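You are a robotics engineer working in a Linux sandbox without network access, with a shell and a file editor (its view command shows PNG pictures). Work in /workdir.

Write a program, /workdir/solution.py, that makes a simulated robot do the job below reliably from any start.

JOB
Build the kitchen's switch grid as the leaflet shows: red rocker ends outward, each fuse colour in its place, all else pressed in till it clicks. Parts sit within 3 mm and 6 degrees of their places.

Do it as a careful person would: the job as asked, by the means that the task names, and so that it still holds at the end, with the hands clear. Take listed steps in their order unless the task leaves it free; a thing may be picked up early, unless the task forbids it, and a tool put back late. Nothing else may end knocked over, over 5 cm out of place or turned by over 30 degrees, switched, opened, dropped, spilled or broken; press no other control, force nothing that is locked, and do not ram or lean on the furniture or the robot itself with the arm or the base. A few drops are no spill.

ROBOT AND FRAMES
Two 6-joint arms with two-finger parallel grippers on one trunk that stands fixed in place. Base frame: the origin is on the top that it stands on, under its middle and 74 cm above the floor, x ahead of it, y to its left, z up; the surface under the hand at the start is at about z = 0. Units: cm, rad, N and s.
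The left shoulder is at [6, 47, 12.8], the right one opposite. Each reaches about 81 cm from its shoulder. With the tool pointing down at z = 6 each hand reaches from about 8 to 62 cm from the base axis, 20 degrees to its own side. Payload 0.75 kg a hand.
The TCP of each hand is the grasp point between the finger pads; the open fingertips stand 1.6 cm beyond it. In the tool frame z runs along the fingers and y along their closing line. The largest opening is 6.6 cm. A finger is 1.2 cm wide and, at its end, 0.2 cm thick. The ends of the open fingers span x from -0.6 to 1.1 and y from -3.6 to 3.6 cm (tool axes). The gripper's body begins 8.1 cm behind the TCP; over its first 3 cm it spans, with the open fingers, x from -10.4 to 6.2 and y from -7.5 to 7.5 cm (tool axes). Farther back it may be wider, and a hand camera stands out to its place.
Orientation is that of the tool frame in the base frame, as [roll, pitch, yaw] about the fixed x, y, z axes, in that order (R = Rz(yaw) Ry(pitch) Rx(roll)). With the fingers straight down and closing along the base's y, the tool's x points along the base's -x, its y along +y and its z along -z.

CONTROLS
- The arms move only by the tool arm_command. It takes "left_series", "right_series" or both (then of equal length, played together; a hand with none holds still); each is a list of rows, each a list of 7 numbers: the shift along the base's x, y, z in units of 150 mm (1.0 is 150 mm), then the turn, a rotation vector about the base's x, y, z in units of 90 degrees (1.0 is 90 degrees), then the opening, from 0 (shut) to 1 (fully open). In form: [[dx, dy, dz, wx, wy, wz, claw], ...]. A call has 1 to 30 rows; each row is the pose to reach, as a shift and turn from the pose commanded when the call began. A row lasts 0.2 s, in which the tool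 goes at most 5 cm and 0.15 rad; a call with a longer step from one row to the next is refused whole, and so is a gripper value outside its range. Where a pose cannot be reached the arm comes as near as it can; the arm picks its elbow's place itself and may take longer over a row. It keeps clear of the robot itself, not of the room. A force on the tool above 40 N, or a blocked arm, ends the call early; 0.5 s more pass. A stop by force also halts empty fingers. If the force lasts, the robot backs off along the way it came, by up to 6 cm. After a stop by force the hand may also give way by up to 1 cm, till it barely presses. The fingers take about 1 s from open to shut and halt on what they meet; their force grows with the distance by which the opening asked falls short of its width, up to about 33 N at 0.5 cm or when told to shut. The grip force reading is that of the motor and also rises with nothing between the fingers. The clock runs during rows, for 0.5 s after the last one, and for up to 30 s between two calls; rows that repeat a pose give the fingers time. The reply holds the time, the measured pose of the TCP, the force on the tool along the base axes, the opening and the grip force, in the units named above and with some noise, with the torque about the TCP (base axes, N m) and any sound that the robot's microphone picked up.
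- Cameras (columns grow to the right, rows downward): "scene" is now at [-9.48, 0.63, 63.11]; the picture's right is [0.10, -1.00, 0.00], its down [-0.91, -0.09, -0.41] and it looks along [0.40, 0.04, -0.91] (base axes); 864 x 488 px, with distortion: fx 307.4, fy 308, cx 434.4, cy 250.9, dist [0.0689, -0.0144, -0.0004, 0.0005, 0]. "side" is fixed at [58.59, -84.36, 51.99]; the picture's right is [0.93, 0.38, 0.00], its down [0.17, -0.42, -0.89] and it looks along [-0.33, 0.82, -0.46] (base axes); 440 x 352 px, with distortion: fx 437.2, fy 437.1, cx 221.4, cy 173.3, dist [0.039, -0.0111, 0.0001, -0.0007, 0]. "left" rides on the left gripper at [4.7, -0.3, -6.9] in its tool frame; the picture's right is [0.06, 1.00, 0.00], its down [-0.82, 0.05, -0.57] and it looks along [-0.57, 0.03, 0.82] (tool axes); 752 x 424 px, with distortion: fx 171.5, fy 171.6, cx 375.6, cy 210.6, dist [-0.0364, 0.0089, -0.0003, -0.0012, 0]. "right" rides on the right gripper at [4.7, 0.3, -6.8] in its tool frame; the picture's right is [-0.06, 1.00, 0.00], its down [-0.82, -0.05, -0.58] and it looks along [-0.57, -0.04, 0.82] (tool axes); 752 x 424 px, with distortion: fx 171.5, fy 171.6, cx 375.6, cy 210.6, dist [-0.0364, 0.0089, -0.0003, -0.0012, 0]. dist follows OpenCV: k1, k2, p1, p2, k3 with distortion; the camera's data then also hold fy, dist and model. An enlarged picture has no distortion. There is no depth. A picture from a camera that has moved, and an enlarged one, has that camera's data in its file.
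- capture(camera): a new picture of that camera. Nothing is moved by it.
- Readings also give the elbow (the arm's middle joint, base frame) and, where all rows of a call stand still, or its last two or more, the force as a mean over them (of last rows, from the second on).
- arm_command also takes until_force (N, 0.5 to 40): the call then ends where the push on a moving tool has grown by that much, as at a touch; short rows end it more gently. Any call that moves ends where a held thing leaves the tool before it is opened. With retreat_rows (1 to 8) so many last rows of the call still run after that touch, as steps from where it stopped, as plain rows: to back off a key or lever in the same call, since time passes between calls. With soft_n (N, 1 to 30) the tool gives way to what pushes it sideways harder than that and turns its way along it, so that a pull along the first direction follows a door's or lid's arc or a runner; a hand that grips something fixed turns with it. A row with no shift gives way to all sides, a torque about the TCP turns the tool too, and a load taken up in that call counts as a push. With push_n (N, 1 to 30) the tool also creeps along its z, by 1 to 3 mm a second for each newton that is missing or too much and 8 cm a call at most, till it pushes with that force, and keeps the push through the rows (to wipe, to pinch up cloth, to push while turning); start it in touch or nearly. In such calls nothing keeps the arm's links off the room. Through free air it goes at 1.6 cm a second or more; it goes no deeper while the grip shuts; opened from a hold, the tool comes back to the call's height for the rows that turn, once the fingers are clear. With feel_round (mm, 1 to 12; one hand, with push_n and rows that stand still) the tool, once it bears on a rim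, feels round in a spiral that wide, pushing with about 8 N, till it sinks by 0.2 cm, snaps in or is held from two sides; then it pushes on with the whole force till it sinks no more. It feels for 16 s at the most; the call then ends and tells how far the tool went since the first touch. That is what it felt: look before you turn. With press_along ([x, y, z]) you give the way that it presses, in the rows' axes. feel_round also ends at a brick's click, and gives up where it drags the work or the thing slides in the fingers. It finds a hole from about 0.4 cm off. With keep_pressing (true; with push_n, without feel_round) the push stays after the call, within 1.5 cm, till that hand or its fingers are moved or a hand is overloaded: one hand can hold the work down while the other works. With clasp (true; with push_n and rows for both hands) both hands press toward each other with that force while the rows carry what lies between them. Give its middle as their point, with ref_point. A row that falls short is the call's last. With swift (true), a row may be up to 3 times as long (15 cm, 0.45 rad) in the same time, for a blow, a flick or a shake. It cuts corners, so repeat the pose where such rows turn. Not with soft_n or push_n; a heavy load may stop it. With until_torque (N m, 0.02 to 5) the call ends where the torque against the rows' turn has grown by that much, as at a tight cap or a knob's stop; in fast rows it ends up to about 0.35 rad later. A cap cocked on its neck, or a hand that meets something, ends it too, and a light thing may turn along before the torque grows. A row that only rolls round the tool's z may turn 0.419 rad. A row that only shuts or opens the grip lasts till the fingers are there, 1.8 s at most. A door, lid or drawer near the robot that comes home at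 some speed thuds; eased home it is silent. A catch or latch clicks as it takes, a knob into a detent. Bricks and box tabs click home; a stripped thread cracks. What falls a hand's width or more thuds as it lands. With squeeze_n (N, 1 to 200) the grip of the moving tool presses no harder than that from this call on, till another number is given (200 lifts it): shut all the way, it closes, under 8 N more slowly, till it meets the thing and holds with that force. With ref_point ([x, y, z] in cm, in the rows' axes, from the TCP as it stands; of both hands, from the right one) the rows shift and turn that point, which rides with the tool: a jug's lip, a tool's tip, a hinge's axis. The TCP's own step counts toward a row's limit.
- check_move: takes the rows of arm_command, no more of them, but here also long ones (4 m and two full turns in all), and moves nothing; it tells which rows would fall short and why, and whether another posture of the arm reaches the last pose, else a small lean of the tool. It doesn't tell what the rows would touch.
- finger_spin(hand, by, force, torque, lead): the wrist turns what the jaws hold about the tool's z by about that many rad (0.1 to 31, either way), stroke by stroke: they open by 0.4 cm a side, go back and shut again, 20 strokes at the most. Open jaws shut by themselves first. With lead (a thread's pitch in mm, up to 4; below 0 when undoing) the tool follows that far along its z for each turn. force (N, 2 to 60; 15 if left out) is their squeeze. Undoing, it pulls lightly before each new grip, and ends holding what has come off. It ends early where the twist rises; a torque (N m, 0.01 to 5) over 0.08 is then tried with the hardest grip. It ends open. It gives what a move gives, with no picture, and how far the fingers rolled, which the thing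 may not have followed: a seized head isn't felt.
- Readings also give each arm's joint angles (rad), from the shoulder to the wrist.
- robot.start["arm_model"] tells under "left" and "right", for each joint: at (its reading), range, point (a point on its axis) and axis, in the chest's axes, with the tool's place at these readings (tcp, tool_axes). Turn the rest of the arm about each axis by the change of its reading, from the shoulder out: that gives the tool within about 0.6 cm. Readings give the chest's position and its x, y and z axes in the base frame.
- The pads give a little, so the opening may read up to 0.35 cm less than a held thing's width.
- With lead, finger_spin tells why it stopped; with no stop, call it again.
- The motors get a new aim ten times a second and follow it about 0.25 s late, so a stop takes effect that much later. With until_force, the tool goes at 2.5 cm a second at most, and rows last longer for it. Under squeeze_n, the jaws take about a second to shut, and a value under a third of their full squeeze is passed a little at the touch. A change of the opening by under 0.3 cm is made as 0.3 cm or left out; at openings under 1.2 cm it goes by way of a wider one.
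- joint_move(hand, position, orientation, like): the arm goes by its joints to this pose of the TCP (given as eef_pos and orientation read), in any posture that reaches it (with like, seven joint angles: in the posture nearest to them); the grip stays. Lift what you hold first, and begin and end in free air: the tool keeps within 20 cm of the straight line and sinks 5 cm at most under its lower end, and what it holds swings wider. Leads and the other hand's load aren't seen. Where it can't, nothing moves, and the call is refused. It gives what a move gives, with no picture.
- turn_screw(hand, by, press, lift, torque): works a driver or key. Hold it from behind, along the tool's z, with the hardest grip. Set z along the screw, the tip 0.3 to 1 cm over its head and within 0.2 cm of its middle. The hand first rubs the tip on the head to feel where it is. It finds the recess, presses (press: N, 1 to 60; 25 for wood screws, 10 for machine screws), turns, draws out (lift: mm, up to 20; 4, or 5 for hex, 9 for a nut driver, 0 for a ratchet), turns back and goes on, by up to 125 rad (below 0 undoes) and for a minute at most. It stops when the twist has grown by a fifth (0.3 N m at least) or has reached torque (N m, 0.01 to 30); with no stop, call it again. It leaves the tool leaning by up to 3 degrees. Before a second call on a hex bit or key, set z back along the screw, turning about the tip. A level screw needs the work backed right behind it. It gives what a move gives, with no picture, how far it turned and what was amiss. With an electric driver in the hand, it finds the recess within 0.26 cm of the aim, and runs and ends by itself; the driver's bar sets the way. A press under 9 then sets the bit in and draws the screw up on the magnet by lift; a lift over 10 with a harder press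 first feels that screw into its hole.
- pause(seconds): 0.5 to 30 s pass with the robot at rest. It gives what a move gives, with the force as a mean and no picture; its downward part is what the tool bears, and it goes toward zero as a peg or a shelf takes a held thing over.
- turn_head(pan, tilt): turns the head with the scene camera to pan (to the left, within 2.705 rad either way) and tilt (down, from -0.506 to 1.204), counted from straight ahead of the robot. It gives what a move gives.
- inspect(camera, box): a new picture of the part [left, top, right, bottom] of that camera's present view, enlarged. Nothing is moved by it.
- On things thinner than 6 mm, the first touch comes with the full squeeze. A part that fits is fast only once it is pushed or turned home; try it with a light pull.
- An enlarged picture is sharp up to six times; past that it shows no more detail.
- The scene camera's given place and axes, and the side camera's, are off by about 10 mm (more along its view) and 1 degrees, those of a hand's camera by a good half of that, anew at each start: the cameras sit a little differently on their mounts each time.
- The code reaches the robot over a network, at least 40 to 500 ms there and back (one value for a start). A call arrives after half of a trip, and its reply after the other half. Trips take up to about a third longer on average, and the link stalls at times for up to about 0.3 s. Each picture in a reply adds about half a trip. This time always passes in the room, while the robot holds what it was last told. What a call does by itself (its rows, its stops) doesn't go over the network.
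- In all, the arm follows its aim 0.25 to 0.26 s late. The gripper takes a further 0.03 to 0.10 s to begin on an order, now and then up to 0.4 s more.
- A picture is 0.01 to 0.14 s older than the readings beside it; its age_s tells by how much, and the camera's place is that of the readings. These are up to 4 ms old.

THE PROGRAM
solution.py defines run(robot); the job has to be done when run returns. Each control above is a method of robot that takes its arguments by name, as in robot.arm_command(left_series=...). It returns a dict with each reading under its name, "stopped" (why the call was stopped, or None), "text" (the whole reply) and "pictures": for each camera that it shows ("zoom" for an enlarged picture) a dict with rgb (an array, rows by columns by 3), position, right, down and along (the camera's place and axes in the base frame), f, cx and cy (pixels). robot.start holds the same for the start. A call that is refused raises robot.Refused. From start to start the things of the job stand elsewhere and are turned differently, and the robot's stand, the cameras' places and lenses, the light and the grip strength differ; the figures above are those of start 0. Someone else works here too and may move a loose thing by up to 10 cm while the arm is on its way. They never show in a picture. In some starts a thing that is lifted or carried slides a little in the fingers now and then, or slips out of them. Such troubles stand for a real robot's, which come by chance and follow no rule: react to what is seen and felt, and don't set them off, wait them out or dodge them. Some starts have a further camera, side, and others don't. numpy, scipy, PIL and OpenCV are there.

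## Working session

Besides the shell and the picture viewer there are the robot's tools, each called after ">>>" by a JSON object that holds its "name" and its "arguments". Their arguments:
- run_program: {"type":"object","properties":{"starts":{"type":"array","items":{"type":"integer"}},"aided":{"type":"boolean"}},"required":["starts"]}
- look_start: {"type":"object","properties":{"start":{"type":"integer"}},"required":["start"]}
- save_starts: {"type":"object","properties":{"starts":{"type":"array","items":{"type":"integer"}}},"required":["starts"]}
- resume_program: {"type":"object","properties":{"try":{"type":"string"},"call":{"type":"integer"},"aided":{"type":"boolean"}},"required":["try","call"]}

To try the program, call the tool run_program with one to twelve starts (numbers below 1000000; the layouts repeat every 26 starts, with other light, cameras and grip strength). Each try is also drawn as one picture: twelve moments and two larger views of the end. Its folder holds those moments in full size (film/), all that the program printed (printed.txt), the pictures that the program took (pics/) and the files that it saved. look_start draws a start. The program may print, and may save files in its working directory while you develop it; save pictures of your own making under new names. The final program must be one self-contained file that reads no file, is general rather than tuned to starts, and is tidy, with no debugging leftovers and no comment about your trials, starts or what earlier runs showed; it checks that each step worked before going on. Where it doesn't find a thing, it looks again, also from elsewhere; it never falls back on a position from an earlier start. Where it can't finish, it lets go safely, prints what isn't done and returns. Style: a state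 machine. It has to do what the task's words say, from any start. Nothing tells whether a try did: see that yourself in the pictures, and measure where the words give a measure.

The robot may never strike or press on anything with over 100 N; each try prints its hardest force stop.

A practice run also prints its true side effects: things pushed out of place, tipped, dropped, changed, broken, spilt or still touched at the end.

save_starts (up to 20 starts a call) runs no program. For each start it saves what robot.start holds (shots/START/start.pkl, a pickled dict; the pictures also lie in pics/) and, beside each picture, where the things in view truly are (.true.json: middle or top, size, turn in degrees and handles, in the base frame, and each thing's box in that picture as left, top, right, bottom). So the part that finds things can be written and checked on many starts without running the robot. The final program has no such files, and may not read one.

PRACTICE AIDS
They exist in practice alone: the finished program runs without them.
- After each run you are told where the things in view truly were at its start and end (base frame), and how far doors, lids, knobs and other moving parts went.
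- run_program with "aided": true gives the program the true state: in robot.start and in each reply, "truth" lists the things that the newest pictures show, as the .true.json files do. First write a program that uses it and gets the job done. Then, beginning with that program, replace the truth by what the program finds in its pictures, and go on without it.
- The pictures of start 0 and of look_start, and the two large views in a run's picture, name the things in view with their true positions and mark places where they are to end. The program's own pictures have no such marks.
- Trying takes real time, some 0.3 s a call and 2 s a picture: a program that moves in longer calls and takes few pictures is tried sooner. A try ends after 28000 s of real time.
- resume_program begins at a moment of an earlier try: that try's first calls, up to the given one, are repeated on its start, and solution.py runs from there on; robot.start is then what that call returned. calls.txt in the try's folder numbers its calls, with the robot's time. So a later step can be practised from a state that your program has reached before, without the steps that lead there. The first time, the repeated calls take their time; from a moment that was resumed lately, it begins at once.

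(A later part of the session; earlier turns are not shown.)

```bash
cd /workdir && cat src/d_search.py src/e_chain.py
```

```text
# ---------------------------------------------------------------- finding things in pictures

def square_grid(count, step):
    """Points (x, y) of a grid about the origin, as an array of rows and columns."""
    line = (np.arange(count) - (count - 1) / 2) * step
    return np.stack(np.meshgrid(line, line), -1)


def sight_axes(rays):
    """For each ray a rotation whose z runs along it."""
    side = unit(np.cross(rays, np.where(np.abs(rays[..., :1]) < 0.9, EX, EY)))
    return np.stack([side, np.cross(rays, side), rays], -1)


class Cover:
    """How a thing's colours agree with the pixels that it would cover, apart from what the others hide."""

    def __init__(self, view, thing, others=(), count=40):
        eye = view.T[:3, 3]
        step = 2 * thing.shape.radius / count
        points = thing.middle + square_grid(count, step).reshape(-1, 2) @ sight_axes(unit(thing.middle - eye))[:, :2].T
        pixels = view.pixels(points)
        (length, colour), (beyond, behind) = (trace(placed, eye, unit(points - eye))[:2] for placed in ([thing], others))
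        own = (length < beyond) & view.shows(pixels)
        self.colour, self.area = colour[own], own.sum() * step ** 2
        tones = view.tones(view.colours(pixels[None])[0, own])
        self.match = likeness(tones, self.colour)
        ground = np.maximum(likeness(tones, MAT), likeness(tones, WOOD))
        ground = np.maximum(ground, 0.7 * likeness(tones, behind[own]) * (behind[own] != UNKNOWN))
        self.gain = float((1.4 * self.match - 0.4 - 0.8 * ground).sum() * step ** 2)
        around = ~own & np.isin(behind, (WOOD, UNKNOWN)) & view.shows(pixels)
        tones = view.tones(view.colours(pixels[None])[0, around])
        self.spill = float(likeness(tones, thing.shape.colours[0]).sum() / (around.sum() + 50))

    def share(self, colour):
        return float(self.match[self.colour == colour].sum() / ((self.colour == colour).sum() + 1))


def find_level_thing(view, placed, height, yaws, middle, span):
    """Level poses within span of the middle where some shapes go best with the view's colours, the best first."""
    eye, step = view.T[:3, 3], 0.5
    top = height + placed[0][0].high[2]
    count = int(2 * placed[0][0].radius / step) + 12
    around = square_grid(count + int(2 * span / step), step)
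    pixels = view.pixels(np.dstack([around + middle, np.full(around.shape[:2], top)]))
    tones, shown = view.tones(view.colours(pixels)), view.shows(pixels)
    evidence = {colour: 2 * likeness(tones, colour) - 1 for colour in (SLATE, SILVER)}
    evidence[WOOD] = likeness(tones, WOOD) - likeness(tones, MAT)
    evidence[WHITE] = 2 * np.maximum(likeness(tones, WHITE), likeness(tones, GREY)) - 1
    rays = unit(np.c_[square_grid(count, step).reshape(-1, 2) + middle, np.full(count ** 2, top)] - eye)
    found = []
    for yaw in yaws:
        colours = trace([(shape, level(*middle, height, yaw) @ T) for shape, T in placed], eye, rays)[1].reshape(count, count)
        scores, area = 0, 0
        for colour in evidence.keys() & set(colours.ravel()):
            inside = (colours == colour).astype(np.float32)
            near = cv2.dilate(inside, np.ones((7, 7)))
            scores = scores + cv2.matchTemplate((evidence[colour] * shown).astype(np.float32), 2 * inside - near, cv2.TM_CCORR)
            area += near.sum()
        _, score, _, corner = cv2.minMaxLoc(scores)
        found.append((score / area, level(*(middle + np.array(corner) * step - span), height, yaw)))
    return [T for _, T in sorted(found, key=lambda entry: -entry[0])]


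class Templates:
    """Small pictures of a part from all sides, for a first guess at its pose."""

    SIDE = 22

    def __init__(self, shape, colours):
        self.shape, self.step = shape, (2 * shape.radius + 0.3) / self.SIDE
        count = 3 * self.SIDE
        grid = square_grid(count, self.step / 3).reshape(-1, 2)
        heights = 1 - (np.arange(180) + 0.5) / 90
        angles = np.arange(180) * np.pi * (3 - 5 ** 0.5)
        sights = np.c_[np.sqrt(1 - heights ** 2)[:, None] * np.c_[np.cos(angles), np.sin(angles)], heights]
        pictures, turns = [], []
        for axes in sight_axes(sights[sights[:, 0] > 0]):
            eye = shape.middle - 35 * axes[:, 2]
            colour = trace([(shape, np.eye(4))], eye, unit(35 * axes[:, 2] + grid @ axes[:, :2].T))[1].reshape(count, count)
            layers = np.dstack([colour == c for c in colours] + [colour != UNKNOWN]).astype(np.float32)
            for angle in np.arange(0, 360, 15):
                spin = cv2.getRotationMatrix2D(((count - 1) / 2, (count - 1) / 2), float(-angle), 1)
                pictures.append(cv2.resize(cv2.warpAffine(layers, spin, (count, count)), (self.SIDE, self.SIDE),
                                           interpolation=cv2.INTER_AREA).ravel())
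                turns.append(rot(EZ * np.radians(angle)) @ axes.T)
        self.pictures, self.turns = np.array(pictures), np.array(turns)

    def guesses(self, view, layers, points, ups, most, each):
        """For the best few of the points: the likeliest poses of a part whose middle lies there, first
        in any turn and then in the stances that have one of the ups upward."""
        axes = sight_axes(unit(points - view.T[:3, 3]))
        grid = square_grid(self.SIDE, self.step).reshape(-1, 2)
        pixels = view.pixels(points[:, None] + grid @ axes[:, :, :2].transpose(0, 2, 1)).astype(np.float32)
        patches = cv2.remap(layers, pixels, None, cv2.INTER_LINEAR).reshape(len(points), -1)
        scores = patches @ self.pictures.T * self.step ** 2
        groups = []
        while len(groups) < most and scores.max() > 0.05 * self.shape.radius ** 2:
            apart = np.linalg.norm(points - points[scores.max(1).argmax()], axis=1)
            near = np.flatnonzero(apart < 0.3 * self.shape.radius)
            best, where = scores[near].max(0), near[scores[near].argmax(0)]
            turns = axes[where] @ self.turns
            found = poses(points[where] - turns @ self.shape.middle, turns)
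            standing = [k for up in ups for k in self.unlike(np.where(turns[:, 2] @ up > 0.96, best, -np.inf), 2)
                        if best[k] > best.max() - 0.25 * self.shape.radius ** 2]
            groups.append((found[self.unlike(best, each)], found[standing]))
            scores[apart < 0.8 * self.shape.radius] = -np.inf
        return groups

    def unlike(self, scores, count):
        """The numbers of the best pictures that differ clearly in their turn."""
        scores, numbers = scores.copy(), []
        while len(numbers) < count and scores.max() > -np.inf:
            numbers.append(scores.argmax())
            for alike in (self.turns[numbers[-1]], self.turns[numbers[-1]] * (-1, -1, 1)):
                scores[(self.turns * alike).sum((1, 2)) > 1 + 2 * np.cos(0.5)] = -np.inf
        return numbers


FAMILIES = {'module': ('holder', (WHITE, GREY)), 'grommet': ('grommet', (BLACK,)),
            **{kind: (kind, (colour, METAL)) for kind, colour in FUSES.items()}}


def stances(x_lean, y_lean):
    """What is upward in a part's frame as it stands on its foot, its head or one of its sides."""
    sides = [rot(axis * way * np.radians(angle)) @ EZ for axis, angle in ((EY, x_lean), (EX, y_lean)) for way in (-1, 1)]
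    return np.array([EZ, -EZ, *sides])


UPS = {'module': stances(86, 88), 'grommet': stances(90, 62), **dict.fromkeys(FUSES, stances(86, 86))}
FREE, ON_TABLE = (1, 1, 1, 0.3, 0.3, 0.3), (0.8, 0.8, 0.02, 0.006, 0.006, 0.3)
KINS = (('grommet',), ('frame',), ('switch', 'holder'), tuple(FUSES), ('plate',))


def kin_of(kind):
    """The kinds that can be taken for this one."""
    return next(kinds for kinds in KINS if kind in kinds)


def family_of(kind):
    return 'module' if kind in ('switch', 'holder') else kind


@functools.lru_cache(maxsize=None)
def templates(family):
    kind, colours = FAMILIES['red fuse' if family in FUSES else family]
    return templates('red fuse') if family in FUSES and family != 'red fuse' else Templates(SHAPES[kind], colours)


class Sighting(Thing):
    """A small part fitted to a view, with a score for how much of the picture it explains."""

    def __init__(self, view, kind, T, others, reach=0.5, spread=FREE):
        shape = SHAPES[kind]
        scale = view.f / np.linalg.norm(apply(T, shape.middle) - view.T[:3, 3])
        first = int(np.clip(reach * scale, 3, 22))
        self.fit = Fit(view, [(shape, T)], T, others, (first, (first + 2) // 2, (first + 8) // 4, 2), spread, 260)
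        super().__init__(kind, self.fit.T)
        self.cover, self.spread, self.eye = Cover(view, self, others), spread, view.T[:3, 3]
        self.score = self.cover.gain + self.cover.area * (0.8 * self.fit.support + 0.1 * (spread is ON_TABLE) * (1 + (kind in FUSES)))
        self.quality = self.score / max(self.cover.area, 0.6 * shape.radius ** 2)
        self.plausible = self.quality > 0.55 and self.fit.support > 0.2 and self.cover.spill < 0.1 + 0.7 * self.fit.support * self.quality


def rested(thing, eye, relief):
    """The thing's pose, slid along the line of sight till it touches what is under it."""
    sight = unit(thing.middle - eye)
    shifts = np.arange(-5, 5, 0.025)[:, None] * sight
    points = apply(thing.T, thing.shape.corners) + shifts[:, None]
    free = np.flatnonzero((points[..., 2] >= relief.at(points, -0.4)).all(1))
    return shifted(thing.T, shifts[free[-1] if len(free) else 0])


def toppled(kind, T):
    """The turn of a part in the stance nearest to a pose."""
    ups = UPS[family_of(kind)]
    up = T[:3, :3] @ ups[(ups @ T[2, :3]).argmax()]
    return rot(unit(np.cross(up, EZ)) * np.arccos(min(up[2], 1))) @ T[:3, :3]


def standing(view, kind, T, others, relief):
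    """The sighting of a part in the stance nearest to a pose, as a list that is empty if it cannot stand there."""
    shape, R = SHAPES[kind], toppled(kind, T)
    T = pose(apply(T, shape.middle) - R @ shape.middle, R)
    for reach in (0.5, 0.25):
        T = rested(Thing(kind, T), view.T[:3, 3], relief)
        sighting = Sighting(view, kind, T, others, reach, ON_TABLE)
        T = sighting.T
        if abs(rested(sighting, view.T[:3, 3], relief)[2, 3] - T[2, 3]) < 0.15:
            borne = relief.at(sighting.middle, 0.4) > apply(T, shape.corners)[:, 2].min() - 0.15
            return [sighting] if borne else []
    return []


def best_sighting(view, kind, free, stood, others, relief):
    """The best fit from some guesses at a part's pose: in any turn, and in its stances."""
    best = max((Sighting(view, kind, T, others) for T in free), key=lambda s: s.score)
    if kind != 'grommet' and best.quality > 0.25:
        best = max([best, *(s for T in [best.T, *stood] for s in standing(view, kind, T, others, relief))], key=lambda s: s.score)
    if kind != 'grommet' and best.quality > 0.5 and best.spread is FREE:
        about_middle = [pose(best.shape.middle) @ turn(axis, angle) @ pose(-best.shape.middle)
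                        for axis, angle in ((EZ, -1), (EZ, -0.5), (EZ, 0.5), (EZ, 1), (EX, -0.3), (EX, 0.3), (EY, -0.3), (EY, 0.3))]
        best = max([best, *(Sighting(view, kind, best.T @ T, others) for T in about_middle)], key=lambda s: s.score)
    if family_of(kind) == 'module' and best.quality > 0.5:
        best = variants(view, best, others)[0]
    return best


def variants(view, sighting, others):
    """The part as each of its kin, and as a switch either way round, the likeliest first."""
    found = [Sighting(view, kind, sighting.T @ T, others, 0.25, sighting.spread) for kind in kin_of(sighting.kind)
             for T in [np.eye(4), HALF_TURN][:1 + (kind == 'switch')]]
    for variant in found:
        if variant.kind not in FUSES:
            variant.score += 2 * variant.cover.share(RED) + variant.cover.share(HOLE)
    return sorted(found, key=lambda s: -s.score)


def identified(view, sighting, others, known):
    """The sighting as the kind that the view clearly shows, or else as the thing that it was known for."""
    found = variants(view, sighting, others)
    close = [s for s in found if s.score > found[0].score - 0.5]
    best = max(close, key=lambda s: (s.kind == known.kind, s.T[:3, 1] @ known.T[:3, 1]))
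    best.sure = len(close) == 1 or (known.sure and best.kind == known.kind)
    print('    variants', [(s.kind, round(float(s.score), 2)) for s in found])  # dev
    return best


def find_parts(view, families, points, others, relief, most=6, each=5, thorough=False):
    """Sightings of small parts whose middles lie at about some of the points; if thorough, also in front of the others."""
    eye = view.T[:3, 3]
    scale = view.f / np.median(np.linalg.norm(points - eye, axis=1))
    pixels = view.pixels(points)
    points, pixels = points[view.shows(pixels)], pixels[view.shows(pixels)].astype(int)
    if not len(points):
        return []
    tones = view.tones(view.image)
    ground = np.maximum(likeness(tones, MAT), likeness(tones, WOOD))
    expected = view.painted(others)
    explained = (expected != MAT) * (likeness(tones, expected) if thorough else np.float32(1))
    free = 1 - cv2.dilate(explained, None)
    sightings = []
    for family in families:
        kind, colours = FAMILIES[family]
        layers = np.dstack([1.4 * likeness(tones, colour) for colour in colours] + [-0.4 - 0.8 * ground]) * free[..., None]
        width = int(scale * (2.2 if family == 'module' else 1.3))
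        filled = layers[..., :-1].max(2) if family == 'module' else layers[..., 0]
        likely = cv2.blur(filled * (1 - ground), (width, width)) - 1.2 * cv2.blur(filled * (1 - ground), (5 * width, 5 * width))
        likely = likely[pixels[:, 1], pixels[:, 0]]
        chosen = np.argsort(-likely)[:min(700, (likely > (0.45 if family == 'module' else 0.3)).sum())]
        if not len(chosen):
            continue
        layers = cv2.GaussianBlur(layers, (0, 0), 0.35 * scale * templates(family).step)
        for loose, stood in templates(family).guesses(view, layers, points[chosen], UPS[family], most, each):
            sightings.append(best_sighting(view, kind, loose, stood, others, relief))
    return sightings


# ---------------------------------------------------------------- kinematics

def spin(axis, angles):
    """Rotations about the x, y or z axis (0, 1, 2) for an array of angles."""
    R = np.zeros(np.shape(angles) + (3, 3))
    a, b = (axis + 1) % 3, (axis + 2) % 3
    R[..., axis, axis] = 1
    R[..., a, a] = R[..., b, b] = np.cos(angles)
    R[..., b, a] = np.sin(angles)
    R[..., a, b] = -R[..., b, a]
    return R


def poses(positions, R):
    T = np.zeros(np.broadcast_shapes(np.shape(positions)[:-1], R.shape[:-2]) + (4, 4))
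    T[..., :3, :3], T[..., :3, 3], T[..., 3, 3] = R, positions, 1
    return T


class Chain:
    """One arm's six joints: waist, shoulder, elbow, forearm roll, wrist and tool roll."""

    AXES = (2, 1, 1, 0, 1, 0)
    TOOL = np.array([-EZ, EY, EX]).T

    def __init__(self, model, chest):
        real = [k for k, axis in enumerate(model['axis']) if np.any(axis)]
        at, limits, points, axes = (np.array(model[key])[real] for key in ('at', 'range', 'point', 'axis'))
        self.shoulder = points[1] + chest
        self.upper, self.fore, self.hand = np.linalg.norm(np.diff([*points[[1, 2, 4]], model['tcp']], axis=0), axis=1)
        q = self.angles(pose(model['tcp'] + chest, np.array(model['tool_axes']).T))
        signs = np.sign((self.joints(q)[0] * axes).sum(1))
        self.limits = np.sort(q[:, None] + signs[:, None] * (limits - at[:, None]), axis=1)

    def joints(self, q):
        """Each joint's axis and a point on it, and the tool's pose."""
        R, point, axes, points = np.eye(3), self.shoulder, [], []
        for angle, axis, length in zip(q, self.AXES, (0, self.upper, self.fore, 0, self.hand, 0)):
            R = R @ spin(axis, angle)
            axes.append(R[:, axis])
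            points.append(point)
            point = point + length * R[:, 0]
        return np.array(axes), np.array(points), pose(point, R @ self.TOOL)

    def tool(self, q):
        return self.joints(q)[2]

    def jacobian(self, q, point):
        """How each joint nudges a frame that rides with the tool at this point."""
        axes, points, _ = self.joints(q)
        return np.vstack([np.cross(axes, point - points).T, axes.T])

    def levers(self, q):
        """How far each joint lifts the hand's weight, in units of 30 cm per rad."""
        return self.jacobian(q, apply(self.tool(q), (-2, 0, -12)))[2] / 30

    def angles(self, T):
        """The joint angles for tool poses; the elbow is straight where they are out of reach."""
        x, y, z = np.moveaxis(T[..., :3, 3] - self.hand * T[..., :3, 2] - self.shoulder, -1, 0)
        waist, far = np.arctan2(y, x), np.sqrt(x * x + y * y + z * z)
        elbow = np.arccos(np.clip((far ** 2 - self.upper ** 2 - self.fore ** 2) / (2 * self.upper * self.fore), -1, 1))
        shoulder = -np.arctan2(z, np.hypot(x, y)) - np.arctan2(self.fore * np.sin(elbow), self.upper + self.fore * np.cos(elbow))
        M = spin(1, -shoulder - elbow) @ spin(2, -waist) @ T[..., :3, :3] @ self.TOOL.T
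        return np.stack([waist, shoulder, elbow, np.arctan2(M[..., 1, 0], -M[..., 2, 0]),
                         np.arccos(np.clip(M[..., 0, 0], -1, 1)), np.arctan2(M[..., 0, 1], M[..., 0, 2])], -1)
```

```bash
cd /workdir && cat src/f_arm.py
```

```text
# ---------------------------------------------------------------- one arm with its camera

SHORT = 'out of reach'


class Trouble(Exception):
    """A step did not work out."""


def camera_pose(picture):
    axes = np.array([picture['right'], picture['down'], picture['along']]).T
    return pose(picture['position'], Rotation.from_matrix(axes).as_matrix())


def enlarge(robot, camera, whole, direction, f):
    """An enlarged picture of about this focal length, centred on a direction in the camera's axes."""
    size = np.array(whole['rgb'].shape[1::-1])
    half = size / 2 * min(whole['f'] / f, 1)
    middle = np.clip(whole['f'] * direction[:2] / max(direction[2], 0.1) + (whole['cx'], whole['cy']), half, size - half)
    return robot.inspect(camera=camera, box=[int(v) for v in (*(middle - half), *(middle + half))])['pictures']['zoom']


class Calibration:
    """A Kalman filter from joint readings to the true pose of the finger tips.

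    It holds the joints' offsets, their yield under the hand's weight, their play, and nudges of base and tip."""

    TIP = pose((0.35, 0, 1.6))
    SPREAD = np.array([[0.02, 0.015, 0.015, 0.04, 0.04, 0.04], [1e-4, 0.006, 0.006, 0.012, 0.012, 1e-4],
                       [0.002, 0.002, 0.002, 0.004, 0.004, 0.004], [1.5, 1.5, 0.2, 0.003, 0.003, 0.003],
                       [0.25, 0.1, 0.15, 0.012, 0.012, 0.012]])
    NOISE = np.array([0.02, 0.02, 0.02, 0.0015, 0.0015, 0.0015])

    def __init__(self, chain):
        self.chain = chain
        self.values = np.zeros((5, 6))
        self.covariance = np.diag(self.SPREAD.ravel() ** 2)

    def offsets(self, q):
        return self.values[0] + self.values[1] * self.chain.levers(q) + self.values[2]

    def tip(self, q):
        return nudged(np.eye(4), self.values[3]) @ self.chain.tool(q + self.offsets(q)) @ nudged(self.TIP, self.values[4])

    def rough_angles(self, tips):
        tools = inv(nudged(np.eye(4), self.values[3])) @ tips @ inv(nudged(self.TIP, self.values[4]))
        return self.chain.angles(tools) - self.values[0]

    def angles(self, tip):
        q = self.rough_angles(tip)
        return q + self.values[0] - self.offsets(q)

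    def travelled(self, angle):
        """What was learnt about the play fades as the joints turn."""
        kept = np.ones((5, 6))
        kept[2] = np.exp(-0.05 - angle / 0.6)
        self.values *= kept
        kept = kept.ravel()
        self.covariance = self.covariance * np.outer(kept, kept) + np.diag((1 - kept ** 2) * self.SPREAD.ravel() ** 2)
        self.covariance[[18, 19], [18, 19]] += angle * 0.015 ** 2

    def slopes(self, q, point):
        tip = self.tip(q)
        J = self.chain.jacobian(q + self.offsets(q), point - self.values[3, :3])
        base, hand = (np.block([[R, np.cross(R.T, point - origin).T], [np.zeros((3, 3)), R]])
                      for R, origin in ((np.eye(3), self.values[3, :3]), (tip[:3, :3], tip[:3, 3])))
        return np.hstack([J, J * self.chain.levers(q), J, base, hand])

    def doubt(self, q, point):
        H = self.slopes(q, point)
        return H @ self.covariance @ H.T

    def learn(self, q, mount, seen, information):
        """Takes in where a picture shows the camera to be."""
        information = information - information @ np.linalg.solve(information + np.diag(self.NOISE ** -2), information)
        start = self.values.copy()
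        for _ in range(2):
            H = self.slopes(q, seen[:3, 3])
            gain = self.covariance @ H.T @ np.linalg.solve(information @ H @ self.covariance @ H.T + np.eye(6), information)
            miss = offset(seen, self.tip(q) @ mount) + H @ (self.values - start).ravel()
            self.values = start + (gain @ miss).reshape(5, 6)
        self.covariance = self.covariance - gain @ H @ self.covariance
        self.covariance = (self.covariance + self.covariance.T) / 2


class Arm:
    """Moves the finger tips to poses in the world, allowing for the sag, friction and softness of the joints."""

    SAG = np.array([0, -0.007, -0.002, 0, -0.002, 0])
    SAG_BY_LEVER = np.array([0, 0.007, 0.0045, 0.016, 0.026, 0])
    FRICTION = np.array([0.005, 0.0088, 0.0078, 0.0026, 0.002, 0.0045])
    STIFFNESS = np.array([6500, 18500, 19000, 5000, 4500, 900])    # N cm per rad
    FULL_OPENING = 6.68
    FAST, CALM, SLOW = (8.0, 0.28), (3.0, 0.09), (0.8, 0.04)       # cm and rad a row

    def __init__(self, robot, hand):
        self.robot, self.hand, self.side = robot, hand, 1 if hand == 'left' else -1
        self.chain = Chain(robot.start['arm_model'][hand], np.array(robot.start['chest position']))
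        self.calibration = Calibration(self.chain)
        self.read(robot.start)
        self.whole = robot.start['pictures'][hand]
        self.lens = inv(self.chain.tool(self.q)) @ camera_pose(self.whole)
        self.mount = inv(Calibration.TIP) @ self.lens
        self.cast = colour_cast(self.whole['rgb'])
        self.claw, self.held, self.clicked = 1.0, None, False
        self.forget_aim()

    @property
    def tip(self):
        return self.calibration.tip(self.q)

    def read(self, reply):
        R = Rotation.from_euler('xyz', reply[self.hand + '_orientation']).as_matrix()
        self.q = self.chain.angles(pose(reply[self.hand + '_eef_pos'], R))
        self.width, self.force = reply[self.hand + '_grip_width'], np.array(reply[self.hand + '_ft_force'])

    def sag(self, q):
        return self.SAG + self.SAG_BY_LEVER * self.chain.levers(q)

    def yielding(self, q, force):
        return self.chain.jacobian(q, apply(self.chain.tool(q), Calibration.TIP[:3, 3]))[:3].T @ force / self.STIFFNESS

    def forget_aim(self):
        """The commanded pose is not reported, so it is estimated: here anew, and after each free move better."""
        self.aim = self.q + self.sag(self.q) + self.yielding(self.q, -self.force)
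        self.aim_variance = np.full(6, 0.02 ** 2)

    def observe_aim(self, before):
        step = self.q - before
        lag = self.aim - self.q - self.sag(self.q)
        moved = np.abs(step) > 0.004
        miss = lag - np.where(moved, self.FRICTION * np.sign(step), np.clip(lag, -1.2 * self.FRICTION, 1.2 * self.FRICTION))
        self.aim_variance += (0.002 * min(np.abs(step).max(), 1.5)) ** 2 + 1e-7
        gain = np.where(moved | (miss != 0), self.aim_variance / (self.aim_variance + 0.003 ** 2), 0)
        self.aim = self.aim - gain * miss
        self.aim_variance *= 1 - gain

    def can_reach(self, tips, margin=0.0):
        """Which tip poses keep the joints off their limits, the elbow bent, the wrist out of line and the arm off the mast."""
        q = self.calibration.rough_angles(tips)
        inside = (q > self.chain.limits[:, 0] + 0.08 + margin) & (q < self.chain.limits[:, 1] - 0.08 - margin)
        wrist, mast = (point - self.chain.shoulder[:2] for point in (backed(tips, self.chain.hand + 1.6)[..., :2, 3], MAST.middle[:2]))
        nearest = wrist * np.clip(wrist @ mast / (wrist * wrist).sum(-1), 0, 1)[..., None]
        clear = np.linalg.norm(nearest - mast, axis=-1) > 12 + 20 * margin
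        return inside.all(-1) & (q[..., 2] > 0.25 + 2 * margin) & (q[..., 4] > 0.35 + margin) & (np.abs(q[..., 5]) < 2.9 - margin) & clear

    def stretch(self, a, b, pace):
        """Tool poses, one a row, from one set of joint angles to another; on a short way the tool keeps to a straight line."""
        start, end = self.chain.tool(a), self.chain.tool(b)
        distance, angle = gap(start, end)
        for count in itertools.count(max(1, int(distance / pace[0]), int(np.abs(b - a).max() / 0.3))):
            shares = np.arange(count + 1) / count
            shares = shares * shares * (3 - 2 * shares) if pace == self.FAST else shares
            if distance < 22 and angle < (0.1 if pace == self.FAST else 0.5):
                way = [nudged(start, share * offset(end, start)) for share in shares]
            else:
                way = [self.chain.tool(a + share * (b - a)) for share in shares]
            if (np.array([gap(u, v) for u, v in zip(way, way[1:])]) < 1.45 * np.array(pace)).all():
                return way[1:]

    def move(self, *steps, pace=CALM, force=None, touching=False, hold=0):
        """Goes through steps, each a pose of the tips or an opening in cm; force is the push meant at the poses."""
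        rows, aim, q, before = [], self.aim, self.q, self.q
        for step in steps:
            if np.ndim(step):
                goal = self.calibration.angles(step)
                target = goal + self.sag(goal) + self.FRICTION * np.tanh((goal - q) / 0.003)
                target += 0 if force is None else self.yielding(goal, force)
                target = np.where((np.abs(goal - q) < 0.0015) & (np.abs(target - aim) < self.FRICTION), aim, target)
                rows += [(T, self.claw) for T in self.stretch(aim, target, pace)]
                aim, q = target, goal
            else:
                self.claw = min(step / self.FULL_OPENING, 1.0)
                rows.append((self.chain.tool(aim), self.claw))
        rows += rows[-1:] * (hold + (pace == self.FAST))
        try:
            self.play(rows, pace == self.FAST)
        finally:
            self.calibration.travelled(np.abs(self.q - before).max())
        if force is None and not touching:
            self.observe_aim(before)

    def correct(self, goal):
        """Goes to a pose again after friction has left the tips off it."""
        self.aim_variance += 0.004 ** 2
        self.move(goal)

    def settle(self, goal, tolerance):
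        self.move(goal)
        for _ in range(2):
            if gap(self.tip, goal)[0] > tolerance:
                self.correct(goal)

    def command(self, series, **options):
        """Plays rows, listens for a part that clicks in or pops out, and tells what hindered the move, if anything."""
        reply = self.robot.arm_command(**{self.hand + '_series': series}, **options)
        self.read(reply)
        sounds = str(reply.get('heard'))
        self.clicked = (self.clicked or 'snap' in sounds or 'click' in sounds) and 'pop' not in sounds
        if options.get('feel_round') or any(word in reply['text'] for word in ('heard', 'short', 'stopped')): print('   TEXT', ' | '.join(l for l in reply['text'].split('\n') if not l.startswith(('left', 'right', 'chest', 'head', 'time')))[:300])  # dev
        return reply['stopped'] or (SHORT if SHORT in reply['text'] else None)

    def play(self, rows, swift):
        while rows:
            start = self.chain.tool(self.aim)
            steps = [offset(T, start) for T, _ in rows[:30]]
            count = next((k for k, step in enumerate(steps) if np.linalg.norm(step[3:]) > 3.05), len(steps))
            count = next((k for k in range(1, count) if np.linalg.norm(steps[k][3:] - steps[k - 1][3:]) > 1), count)
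            hindrance = self.command([[*(step[:3] / 15).tolist(), *(step[3:] / (np.pi / 2)).tolist(), float(claw)]
                                    for step, (_, claw) in zip(steps[:count], rows)], swift=swift)
            self.aim, rows = self.chain.angles(rows[count - 1][0]), rows[count:]
            if hindrance and (hindrance != SHORT or gap(self.chain.tool(self.q), self.chain.tool(self.aim))[0] > 2.0):
                self.forget_aim()
                raise Trouble(f'the {self.hand} arm was hindered: {hindrance}')
            if hindrance:
                self.aim_variance += 0.02 ** 2

    def feel_round(self, reach_mm, push):
        """Rubs what is held round on a rim till it sinks in."""
        self.command([[0, 0, 0, 0, 0, 0, float(self.claw)]] * 2, feel_round=reach_mm, push_n=push, press_along=[0, 0, -1])
        self.forget_aim()

    def look(self, point=(0, 0, 3), zoom=2.0):
        """A view from the hand's camera, centred on a point in the tip frame."""
        picture = enlarge(self.robot, self.hand, self.whole, apply(inv(self.mount), point), zoom * self.whole['f'])
        self.q = self.chain.angles(camera_pose(picture) @ inv(self.lens))
        if self.cast is None:
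            self.cast = colour_cast(picture['rgb'])
        view = View(picture, self.tip @ self.mount, np.ones(3) if self.cast is None else self.cast)
        view.q = self.q
        return view

    def in_view(self):
        """The fingers and what they hold, as (shape, pose) pairs."""
        held = [] if self.held is None else [(self.held.shape, self.tip @ self.held.T)]
        return [(fingers_shape(round(self.width, 2)), self.tip), *held]

    def find_fingers(self, views):
        """Measures how the camera sits on the hand, from the outline of the open fingers near their ends."""
        shape, spread = Shape(fingers_shape(round(self.width, 2)).solids, 0.06), (3, 3, 3, 0.01, 0.01, 0.012)
        shape.edges = [column[shape.edges[0][:, 2] > -3.6] for column in shape.edges]
        shifts = itertools.product(np.linspace(-1.6, 1.6, 4), np.linspace(-1.8, 1.8, 5), np.linspace(-2, 2, 5))
        starts, found = [pose(shift) for shift in shifts], []
        for view in views:
            view.T = self.mount
        for view in views:
            T = max((Fit(view, [(shape, T)], T, (), (20, 12, 6, 3), spread, 200) for T in starts), key=lambda fit: fit.support).T
            found.append([Fit(other, [(shape, T)], T, (), (3, 2, 2), spread) for other in views])
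            if np.mean([fit.support for fit in found[-1]]) > 0.55:
                break
        fits = max(found, key=lambda fits: sum(fit.support for fit in fits))
        step = np.median([offset(fit.T, np.eye(4)) for fit in fits], axis=0)
        print('fingers', self.hand, step.round(3), [round(float(np.mean([f.support for f in fs])), 2) for fs in found], np.ptp([f.T[:3, 3] for f in fits], axis=0).round(2))  # dev
        if np.mean([fit.support for fit in fits]) < 0.35:
            raise Trouble(f'the {self.hand} camera does not show its fingers')
        self.mount = inv(nudged(np.eye(4), step)) @ self.mount
```

```bash
cd /workdir && cat src/g_world.py
```

```text
# ---------------------------------------------------------------- what is known about the table

STEEP = 0.64    # the sine of the least angle from which a part's pose is seen well


class Relief:
    """The height of everything over the table, on a fine grid."""

    STEP, CORNER, SIZE = 0.125, np.array([-20.0, -80.0]), (800, 1280)

    def __init__(self, placed, under=0):
        self.heights = np.zeros(self.SIZE, np.float32)
        solids = [apply(T, solid.corners) for shape, T in placed for solid in shape.solids]
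        for corners in sorted(solids, key=lambda c: c[:, 2].max()):
            cells = ((corners[:, :2] - self.CORNER) / self.STEP * 16).astype(np.int32)[:, ::-1].copy()
            cv2.fillConvexPoly(self.heights, cv2.convexHull(cells), float(corners[:, 2].max()), shift=4)
        self.heights = np.maximum(self.heights, under)
        self.grown = {0: self.heights}

    def at(self, points, margin=0):
        """The greatest height within a margin of the points, or for a negative margin the least."""
        if margin not in self.grown:
            width = 2 * int(round(abs(margin) / self.STEP)) + 1
            kernel = cv2.getStructuringElement(cv2.MORPH_ELLIPSE if width < 16 else cv2.MORPH_RECT, (width, width))
            self.grown[margin] = (cv2.dilate if margin > 0 else cv2.erode)(self.heights, kernel)
        cells = np.clip(((points[..., :2] - self.CORNER) / self.STEP + 0.5).astype(int), 0, np.array(self.SIZE) - 1)
        return self.grown[margin][cells[..., 0], cells[..., 1]]


def resting_grommet(view, point, others, relief):
    """A grommet's outline hardly shows its lean, so each way in which it could rest there is tried."""
    flat = relief.at(point, 1.6) == relief.at(point, -1.6)
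    leans = np.radians((48, 62, 90) if flat else (20, 42, 62, 80, 100, 130, 160))
    stances = [np.eye(3), rot(EX * np.pi), *(rot(EZ * k * np.pi / 7) @ rot(EY * angle) for angle in leans for k in range(14))]
    sightings = []
    for k, R in enumerate(stances):
        T = rested(Thing('grommet', pose(point - R @ SHAPES['grommet'].middle, R)), view.T[:3, 3], relief)
        give = 0.003 if k < 2 else 0.04 if flat else 0.1
        sightings.append(Sighting(view, 'grommet', T, others, 0.5, (0.6, 0.6, 0.01 if flat else 0.08, give, give, 0.15)))
    return max(sightings, key=lambda s: s.cover.gain + 0.03 * s.fit.support * s.fit.count + 0.15 * (lean(s.T) < 0.05))


def alike(thing, T):
    """Of the poses in which a thing looks the same, the one that is turned most like T."""
    if thing.kind == 'grommet' and 0.15 < lean(thing.T) < 3.0:
        T = pose(R=np.array([np.cross(side := unit(np.cross(EZ, thing.T[:3, 2])), thing.T[:3, 2]), side, thing.T[:3, 2]]).T)
    ways = {'switch': 1, 'grommet': 180}.get(thing.kind, 2)
    return max((thing.T @ turn(EZ, 2 * np.pi * k / ways) for k in range(ways)), key=lambda U: (U[:3, :3] * T[:3, :3]).sum())


class World:
    """The things on the table, in the frame of the levelled scene camera."""

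    # Height, middle of the search, and the turns that look different from afar.
    LARGE = {'housing': (0, (30, 0), (0, 90)), 'switch board': (0, (32, 27), (-106, -73)),
             'fuse board': (0, (32, -25), (-106, -73)), 'frame': (2.9, (36, 27), (0, 90)), 'plate': (2.7, (36, -25), (0, 90))}
    TILES = list(itertools.product((17.0, 41.0), (-34.0, 0.0, 34.0)))

    def __init__(self, robot, arms):
        self.robot, self.whole = robot, robot.start['pictures']['scene']
        self.cast = colour_cast(self.whole['rgb'])
        self.large, self.loose, self.steps = {}, [], leaflet()
        self.camera = self.barred = self.backdrop = None
        self.stands, self.misses, self.fumbles = [], [], []
        self.robot_parts = [(ARM_BASE, pose((*arm.chain.shoulder[:2], 0))) for arm in arms] + [(MAST, np.eye(4))]

    @property
    def housing(self):
        return self.large['housing']

    def seats(self, filled):
        return [seat for step in self.steps for seat in step if seat.filled == filled]

    def open_seats(self):
        """The empty seats of the first step that is not finished."""
        return next(filter(None, ([seat for seat in step if not seat.filled] for step in self.steps)), [])

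    def seated(self):
        return [Thing(seat.kind, self.housing.T @ seat.poses[0]) for seat in self.seats(True)]

    def landmarks(self):
        return [*self.large.values(), *self.seated()]

    def remove(self, thing):
        self.loose = [other for other in self.loose if other is not thing]
        self.large = {kind: other for kind, other in self.large.items() if other is not thing}

    def add(self, thing):
        if thing.kind in self.LARGE:
            self.large[thing.kind] = thing
        else:
            self.loose.append(thing)

    def candidates(self):
        """The parts that may go in next; if there is none, one that may have been taken for another kind."""
        kinds = [seat.kind for seat in self.open_seats()]
        parts = [part for part in [*self.loose, *self.large.values()] if part.kind in kinds]
        if not parts:
            parts = [part for part in self.loose if part.kind in kin_of(kinds[0]) and not part.sure][-1:]
            for part in parts:
                part.kind = kinds[0]
        return sorted(parts, key=lambda part: lean(part.T) + 2 * self.missed(part))

    def missed(self, part):
        """How often a close look has not found a part at this one's place."""
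        return sum(np.linalg.norm(middle - part.middle) < 1.5 for middle in self.misses)

    def on_housing(self, part):
        return np.abs(apply(inv(self.housing.T), part.middle)[:2]).max() < 7.5

    def shunned(self, tips):
        """For each tip pose a cost for being like one in which a move or a grip has failed."""
        cost = np.zeros(len(tips))
        for T in self.fumbles:
            near = np.linalg.norm(tips[:, :3, 3] - T[:3, 3], axis=1) < 3.5
            cost += near * np.maximum((tips[:, :3, :3] * T[:3, :3]).sum((1, 2)) - 2.85, 0) * 20
        return cost

    def relief(self, without=None):
        things = [thing for thing in [*self.landmarks(), *self.loose] if thing is not without]
        return Relief(things + self.stands + self.robot_parts, self.backdrop)

    def scene_view(self, point=None, f=1150):
        direction = EZ if point is None else apply(inv(self.camera), point)
        picture = enlarge(self.robot, 'scene', self.whole, direction, f)
        if self.camera is None:
            self.camera = camera_pose(picture)
        return View(picture, self.camera, self.cast)

    def find_large(self, view, kind, others=()):
        """The best fit of a large thing near its usual place, turned the way that its key or windows show."""
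        height, middle, turns = self.LARGE[kind]
        shape, fits = SHAPES[kind], []
        for guess in find_level_thing(view, [(shape, np.eye(4))], height, np.radians(np.arange(*turns, 4)), np.array(middle), 17)[:2]:
            for quarter in range(1 if 'board' in kind else 4):
                T = guess @ turn(EZ, quarter * np.pi / 2)
                spread = (2, 2, 0.3 if self.large else 2, 0.02, 0.02, 0.1)
                fit = Fit(view, [(shape, T)], T, others, (12, 8, 5, 3, 2, 2), spread, 600)
                cover = Cover(view, Thing(kind, fit.T), others, 110)
                fits.append((fit.support + 0.3 * (cover.share(GOLD) + cover.share(HOLE)), fit))
        return max(fits, key=lambda entry: entry[0])[1]

    def level_camera(self, sightings):
        """Corrects the scene camera so that the large things, given as (thing, fit) pairs, lie level at their heights."""
        pivot = pose((30, 0, 0))
        information, pull = np.diag([1e6, 1e6, 0.3, 3e3, 3e3, 1e6]), np.zeros(6)
        for thing, fit in sightings:
            flat = level(*fit.T[:2, 3], self.LARGE[thing.kind][0], heading(fit.T))
            weight = np.linalg.inv(np.linalg.inv(fit.information + np.eye(6) * 1e-3)[2:5, 2:5] + np.diag([0.04, 0.003, 0.003]) ** 2)
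            H = np.block([[np.eye(3), np.cross(np.eye(3), fit.T[:3, 3] - pivot[:3, 3]).T], [np.zeros((3, 3)), np.eye(3)]])[2:5]
            information, pull = information + H.T @ weight @ H, pull + H.T @ weight @ offset(flat, fit.T)[2:5]
        correction = nudged(pivot, np.linalg.solve(information, pull)) @ inv(pivot)
        self.camera = correction @ self.camera
        for thing, fit in sightings:
            thing.T = correction @ fit.T

    def lay_flat(self, view, thing):
        T = level(*thing.T[:2, 3], self.LARGE[thing.kind][0], heading(thing.T))
        others = [other for other in self.landmarks() if other is not thing]
        fit = Fit(view, [(thing.shape, T)], T, others, (6, 4, 2, 2), (1, 1, 0.002, 1e-4, 1e-4, 0.1))
        thing.T = fit.T
        return fit.support

    def map_table(self):
        """Finds the boards, housing, frame and plate, and levels the scene camera by them."""
        self.camera, self.large = None, {}
        view = self.scene_view(f=640)
        for kind in self.LARGE:
            view.T = self.camera
            fit = self.find_large(view, kind, self.landmarks())
            if fit.support < 0.15:
                raise Trouble(f'the {kind} is not to be seen')
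            self.large[kind] = Thing(kind, fit.T)
            if kind == 'housing':
                self.level_camera([(self.housing, fit)])
        groups = [('switch board', 'frame'), ('housing',), ('fuse board', 'plate')]
        views = [self.scene_view(self.large[group[0]].middle + (2, 0, 0), 1250) for group in groups]
        pairs = [(view, self.large[kind]) for view, group in zip(views, groups) for kind in group]
        for reaches in ((10, 6, 3, 2), (3, 2)):
            sightings = []
            for view, thing in pairs:
                view.T = self.camera
                others = [other for other in self.landmarks() if other is not thing]
                sightings.append((thing, Fit(view, [thing], thing.T, others, reaches, (1, 1, 1, 0.02, 0.02, 0.05))))
            self.level_camera(sightings)
        for view, thing in pairs:
            view.T = self.camera
            support = self.lay_flat(view, thing)
            print(thing.kind, thing.T[:3, 3].round(2), np.degrees(heading(thing.T)).round(1), round(support, 2))  # dev
        self.stands = [(STAND, raised(self.large[kind].T, -self.LARGE[kind][0])) for kind in ('frame', 'plate')]

    def follow(self, thing):
        """Finds a large thing again, with all that is in it, near where it was; only the housing is sure to be level."""
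        standing_level = thing is self.housing
        own = [(part.shape, inv(thing.T) @ part.T) for part in [thing, *(self.seated() if standing_level else [])]]
        others = [other for other in (self.large.values() if standing_level else self.landmarks()) if other is not thing]
        spread = (2, 2, 0.002, 1e-4, 1e-4, 0.1) if standing_level else (2, 2, 2, 0.15, 0.15, 0.1)
        view = self.scene_view(thing.middle, 1000)

        def fitted(T):
            return Fit(view, [(shape, T @ U) for shape, U in own], T, others, (14, 9, 5, 3, 2, 2), spread, 600)

        def rating(fit):
            cover = Cover(view, Thing(thing.kind, fit.T), others, 110)
            return fit.support + 0.2 * (cover.share(GOLD) + cover.share(HOLE))

        fit = fitted(thing.T)
        if fit.support < 0.38:
            yaws = heading(thing.T) + np.radians(np.arange(-45, 46, 5))
            guesses = [T for height in ((0,) if standing_level else (2.0, 6.0))
                       for T in find_level_thing(view, own, height, yaws, thing.T[:2, 3], 13)[:3]]
            fit = max([fit, *map(fitted, guesses)], key=lambda f: f.support)
            if fit.support < 0.38 and not standing_level:
                leans = [np.r_[0, 0, 0, angle * rot(EZ * k * np.pi / 4) @ EX] for angle in (0.3, 0.6) for k in range(8)]
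                fit = max([fit, *(fitted(nudged(T, step)) for T in guesses[::3] for step in leans)], key=lambda f: f.support)
            fit = max([fit, *(fitted(fit.T @ turn(EZ, k * np.pi / 2)) for k in (1, 2, 3))], key=rating)
        print('  follow', thing.kind, offset(fit.T, thing.T).round(2), round(fit.support, 2))  # dev
        dev_picture(view, [(shape, fit.T @ U) for shape, U in own], others, 'follow')  # dev
        distance, angle = gap(fit.T, thing.T)
        if fit.support > 0.25 and (standing_level or distance + 7 * angle > 0.4):
            thing.T = fit.T
        return fit.support > 0.25

    def map_surroundings(self):
        """Bars what is not table top, and takes what is barred behind the boards as rising steeply."""
        view = self.scene_view(f=400)
        cells = np.stack(np.meshgrid(*(np.arange(n // 4) for n in Relief.SIZE), [0], indexing='ij'), -1)[:, :, 0]
        points = cells * 4 * Relief.STEP + (*Relief.CORNER, 0)
        pixels = view.pixels(points)
        tones = view.tones(view.colours(pixels))
        table = (cv2.blur(np.maximum(likeness(tones, MAT), likeness(tones, WOOD)), (3, 3)) > 0.4) & view.shows(pixels)
        table |= cv2.dilate(cv2.remap(view.painted(self.landmarks()), pixels.astype(np.float32), None, cv2.INTER_NEAREST), None) != MAT
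        count, labels = cv2.connectedComponents(table.astype(np.uint8))
        table = labels == 1 + np.bincount(labels.ravel(), minlength=count)[1:].argmax()
        barred = cv2.morphologyEx((~table).astype(np.uint8), cv2.MORPH_OPEN, cv2.getStructuringElement(cv2.MORPH_ELLIPSE, (17, 17)))
        depth = cv2.distanceTransform(barred, cv2.DIST_L2, 3) * 4 * Relief.STEP
        behind = barred * (points[..., 0] > 40) * (points[..., 1] > -24) * np.clip(2 * depth, 9, 30)
        self.barred, self.backdrop = (np.kron(grid, np.ones((4, 4))).astype(np.float32) for grid in (barred, behind))

    def parts_in(self, view, middle, half, hand=(), thorough=False):
        """Sightings of wanted parts within a rectangle of the table, each set down on what is under it."""
        families = [family for family, (kind, _) in FAMILIES.items() if self.wanted(kin_of(kind))]
        eye, others = view.T[:3, 3], [*self.landmarks(), *hand]
        relief, barred = Relief(self.landmarks()), Relief(self.robot_parts, self.barred)

        def on_table(points):
            return barred.at(points + (points - eye) * points[..., 2:] / (eye[2] - points[..., 2:]), 0.5) == 0

        axes = [np.arange(m - h, m + h, 0.33) for m, h in zip(middle, half)]
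        points = np.stack(np.meshgrid(*axes, [0.0]), -1).reshape(-1, 3)
        points[:, 2] = relief.at(points) + 1.3
        sightings = [s for s in find_parts(view, families, points[on_table(points)], others, relief, thorough=thorough)
                     if on_table(s.middle) and not any(coincide(s, part) for part in self.seated())]
        grommets = [resting_grommet(view, s.middle, others, relief) for s in distinct([s for s in sightings if s.kind == 'grommet'])]
        sightings = distinct(grommets + [s for s in sightings if s.kind != 'grommet'])
        for sighting in sightings:
            sighting.T = rested(sighting, eye, relief)
            sighting.T = alike(sighting, sighting.T)
        return sightings

    def wanted(self, kinds):
        return sum(seat.kind in kinds for seat in self.seats(False))

    def adopt(self, sightings):
        """Keeps the loose parts that are sure, and adds the best sightings, old or new, till each kin has as many as are wanted."""
        kept = [part for part in self.loose if part.sure or not isinstance(part, Sighting)]
        sightings = sightings + [part for part in self.loose if part not in kept]
        fresh = [s for s in distinct(sightings) if self.missed(s) < 3 and all(np.linalg.norm(s.middle - part.middle) > 1.2 for part in kept)]
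        parts = kept + sorted(fresh, key=lambda s: self.missed(s) + 2 * s.cover.spill - s.quality - s.fit.support)
        self.loose = [part for kinds in KINS for part in [part for part in parts if part.kind in kinds][:self.wanted(kinds)]]
        for s in self.loose:  # dev
            print('  %-10s' % s.kind, s.middle.round(1), 'tilt %3d' % np.degrees(lean(s.T)), 'q%.2f sup%.2f' % (s.quality, s.fit.support) if s in fresh else 'kept')  # dev

    def survey(self):
        """Finds anew the loose parts that are still wanted."""
        sightings = [s for middle in self.TILES for s in self.parts_in(self.scene_view((*middle, 1), 1350), middle, (13, 18))]
        self.loose = [part for part in self.loose if part.sure]
        self.adopt(sightings)

    def examine(self, view, part, hand):
        """Corrects a part's pose, and its kind, from a close view; tells whether it is there."""
        others = [*hand, *(thing for thing in [*self.landmarks(), *self.loose] if thing is not part)]
        if part.kind in self.LARGE:
            return examine_large(view, part, others)
        if part.measured and unit(view.T[:3, 3] - part.middle)[2] < STEEP:
            return glance(view, part, others)
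        relief = Relief(self.landmarks())
        points = part.middle + np.array(list(itertools.product(*[np.arange(-2.5, 2.6, 0.33)] * 2, [0])))
        known = best_sighting(view, part.kind, [part.T], [], others, relief)
        best = max([known, *find_parts(view, [family_of(part.kind)], points, others, relief, 1, 4, True)], key=lambda s: s.score)
        best = known if known.score > 0.95 * best.score else best
        best = resting_grommet(view, best.middle, others, relief) if part.kind == 'grommet' else best
        best = identified(view, best, others, part)
        resting = rested(best, view.T[:3, 3], relief)
        print('    examine', best.kind, 'q%.2f sup%.2f spill%.2f tilt %d' % (best.quality, best.fit.support, best.cover.spill, np.degrees(lean(best.T))), best.spread is ON_TABLE, 'rest %.2f' % gap(resting, best.T)[0], (offset(alike(best, part.T), part.T) * (10, 10, 10, 57, 57, 57)).round(1))  # dev
        dev_picture(view, [best], others, 'examine')  # dev
        if best.plausible:
            best.T = resting if -0.4 < resting[2, 3] - best.T[2, 3] < 1.2 else best.T
            part.kind, part.T, part.sure, part.measured = best.kind, alike(best, part.T), best.sure, True
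        return best.plausible

    def orient(self, arm, view, things, play=np.zeros((6, 6))):
        """Improves an arm's calibration from some things in its camera's view, which may be off by a common nudge.

        play is that nudge's covariance. Returns the motion to where the things are seen, or None if they are not."""
        told = view.T = arm.calibration.tip(view.q) @ arm.mount
        carry = np.block([[np.eye(3), np.cross(np.eye(3), told[:3, 3] - self.housing.middle).T], [np.zeros((3, 3)), np.eye(3)]])
        play = carry @ play @ carry.T
        doubt = arm.calibration.doubt(view.q, told[:3, 3]) + np.diag([0.05, 0.05, 0.05, 0.002, 0.002, 0.002]) ** 2
        blur, wide = (view.f * (np.trace(C[3:, 3:]) ** 0.5 + np.trace(C[:3, :3]) ** 0.5 / told[2, 3]) for C in (doubt, doubt + play))
        others = [*self.loose, *(thing for thing in self.landmarks() if not any(thing.kind == own.kind for own in things))]
        prior, chance, best = np.linalg.inv(9 * doubt + play), np.random.default_rng(0), None
        most = 2500 if play.any() and arm.held and arm.held.kind in self.LARGE else 500
        for attempt in range(16 if blur > 24 else 6 if play.any() else 3):
            view.T = nudged(told, chance.multivariate_normal(np.zeros(6), doubt + play) * (attempt > 0))
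            hand = [(shape, view.T @ inv(arm.tip @ arm.mount) @ T) for shape, T in arm.in_view()]
            reach = int(np.clip(wide if attempt else blur, 7, 24))
            fit = Fit(view, things, view.T, others + hand, (reach, reach * 2 // 3, reach // 3 + 2, 3, 2, 2), prior, most)
            if best is None or fit.support > best[0].support:
                best = fit, view.T @ inv(fit.T) @ view.T
            if fit.support > 0.4 or (fit.count < 25 and blur < 24):
                break
        fit, seen = best
        print('    orient', arm.hand, 'housing' if play.any() else '', 'blur %d tries %d sup %.2f n %d' % (blur, attempt, fit.support, fit.count), (offset(seen, told) * (10, 10, 10, 1e3, 1e3, 1e3)).round(1))  # dev
        view.T = told
        if fit.support < 0.25 or fit.count < (50 if play.any() else 80):
            return None
        arm.calibration.learn(view.q, arm.mount, seen, np.linalg.solve(np.eye(6) + fit.information @ play, fit.information))
        view.T = arm.calibration.tip(view.q) @ arm.mount
        return view.T @ inv(nudged(told, np.linalg.solve(fit.information + prior, fit.information @ offset(seen, told))))


def examine_large(view, part, others):
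    """Fits the frame or the plate, also one window further to each side, where it would look much the same."""
    def fitted(T):
        return Fit(view, [(part.shape, T)], T, others, (16, 10, 6, 3, 2, 2), (0.5, 0.5, 0.3, 0.03, 0.03, 0.05))

    first = fitted(part.T)
    fits = [first, *(fitted(first.T @ pose(side * (COLUMNS[1] - COLUMNS[0]) * EX)) for side in (-1, 1))]
    fit = max(fits, key=lambda f: f.support + Cover(view, Thing(part.kind, f.T), others, 60).share(part.shape.colours[0]))
    print('    examine', part.kind, 'sup', np.round([f.support for f in fits], 2), (offset(fit.T, part.T) * (10, 10, 10, 57, 57, 57)).round(1))  # dev
    dev_picture(view, [(part.shape, fit.T)], others, 'examine')  # dev
    if fit.support > 0.28:
        part.T = fit.T
    return fit.support > 0.28


def glance(view, part, others):
    """A flat view tells little of distance, so it only shifts a measured part across the line of sight."""
    axes = np.kron(np.eye(2), sight_axes(unit(part.middle - view.T[:3, 3])))
    sighting = Sighting(view, part.kind, part.T, others, 0.3, axes @ np.diag(np.power((0.15, 0.1, 0.02, 0.01, 0.01, 0.01), -2.0)) @ axes.T)
    print('    glance', part.kind, 'q%.2f sup%.2f' % (sighting.quality, sighting.fit.support), (offset(sighting.T, part.T) * (10, 10, 10, 57, 57, 57)).round(1))  # dev
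    dev_picture(view, [sighting], others, 'glance')  # dev
    if sighting.plausible:
        part.T = sighting.T
    return sighting.quality > 0.3


def coincide(sighting, part):
    """Tells whether a sighting is only that of a part which is in its seat."""
    aside = np.linalg.norm(np.cross(part.middle - sighting.middle, unit(part.middle - sighting.eye)))
    return sighting.kind in kin_of(part.kind) and aside < 1.0 and lean(sighting.T) < 0.5


def distinct(sightings):
    """The good sightings, without those that lie where a better one does."""
    kept = []
    for sighting in sorted(sightings, key=lambda s: -s.score):
        room = [(sighting.shape.radius + other.shape.radius) * 0.4
                - np.linalg.norm(np.cross(sighting.middle - other.middle, unit(other.middle - other.eye))) for other in kept]
        if sighting.plausible and max(room, default=-1) < 0:
            kept.append(sighting)
    return kept
```

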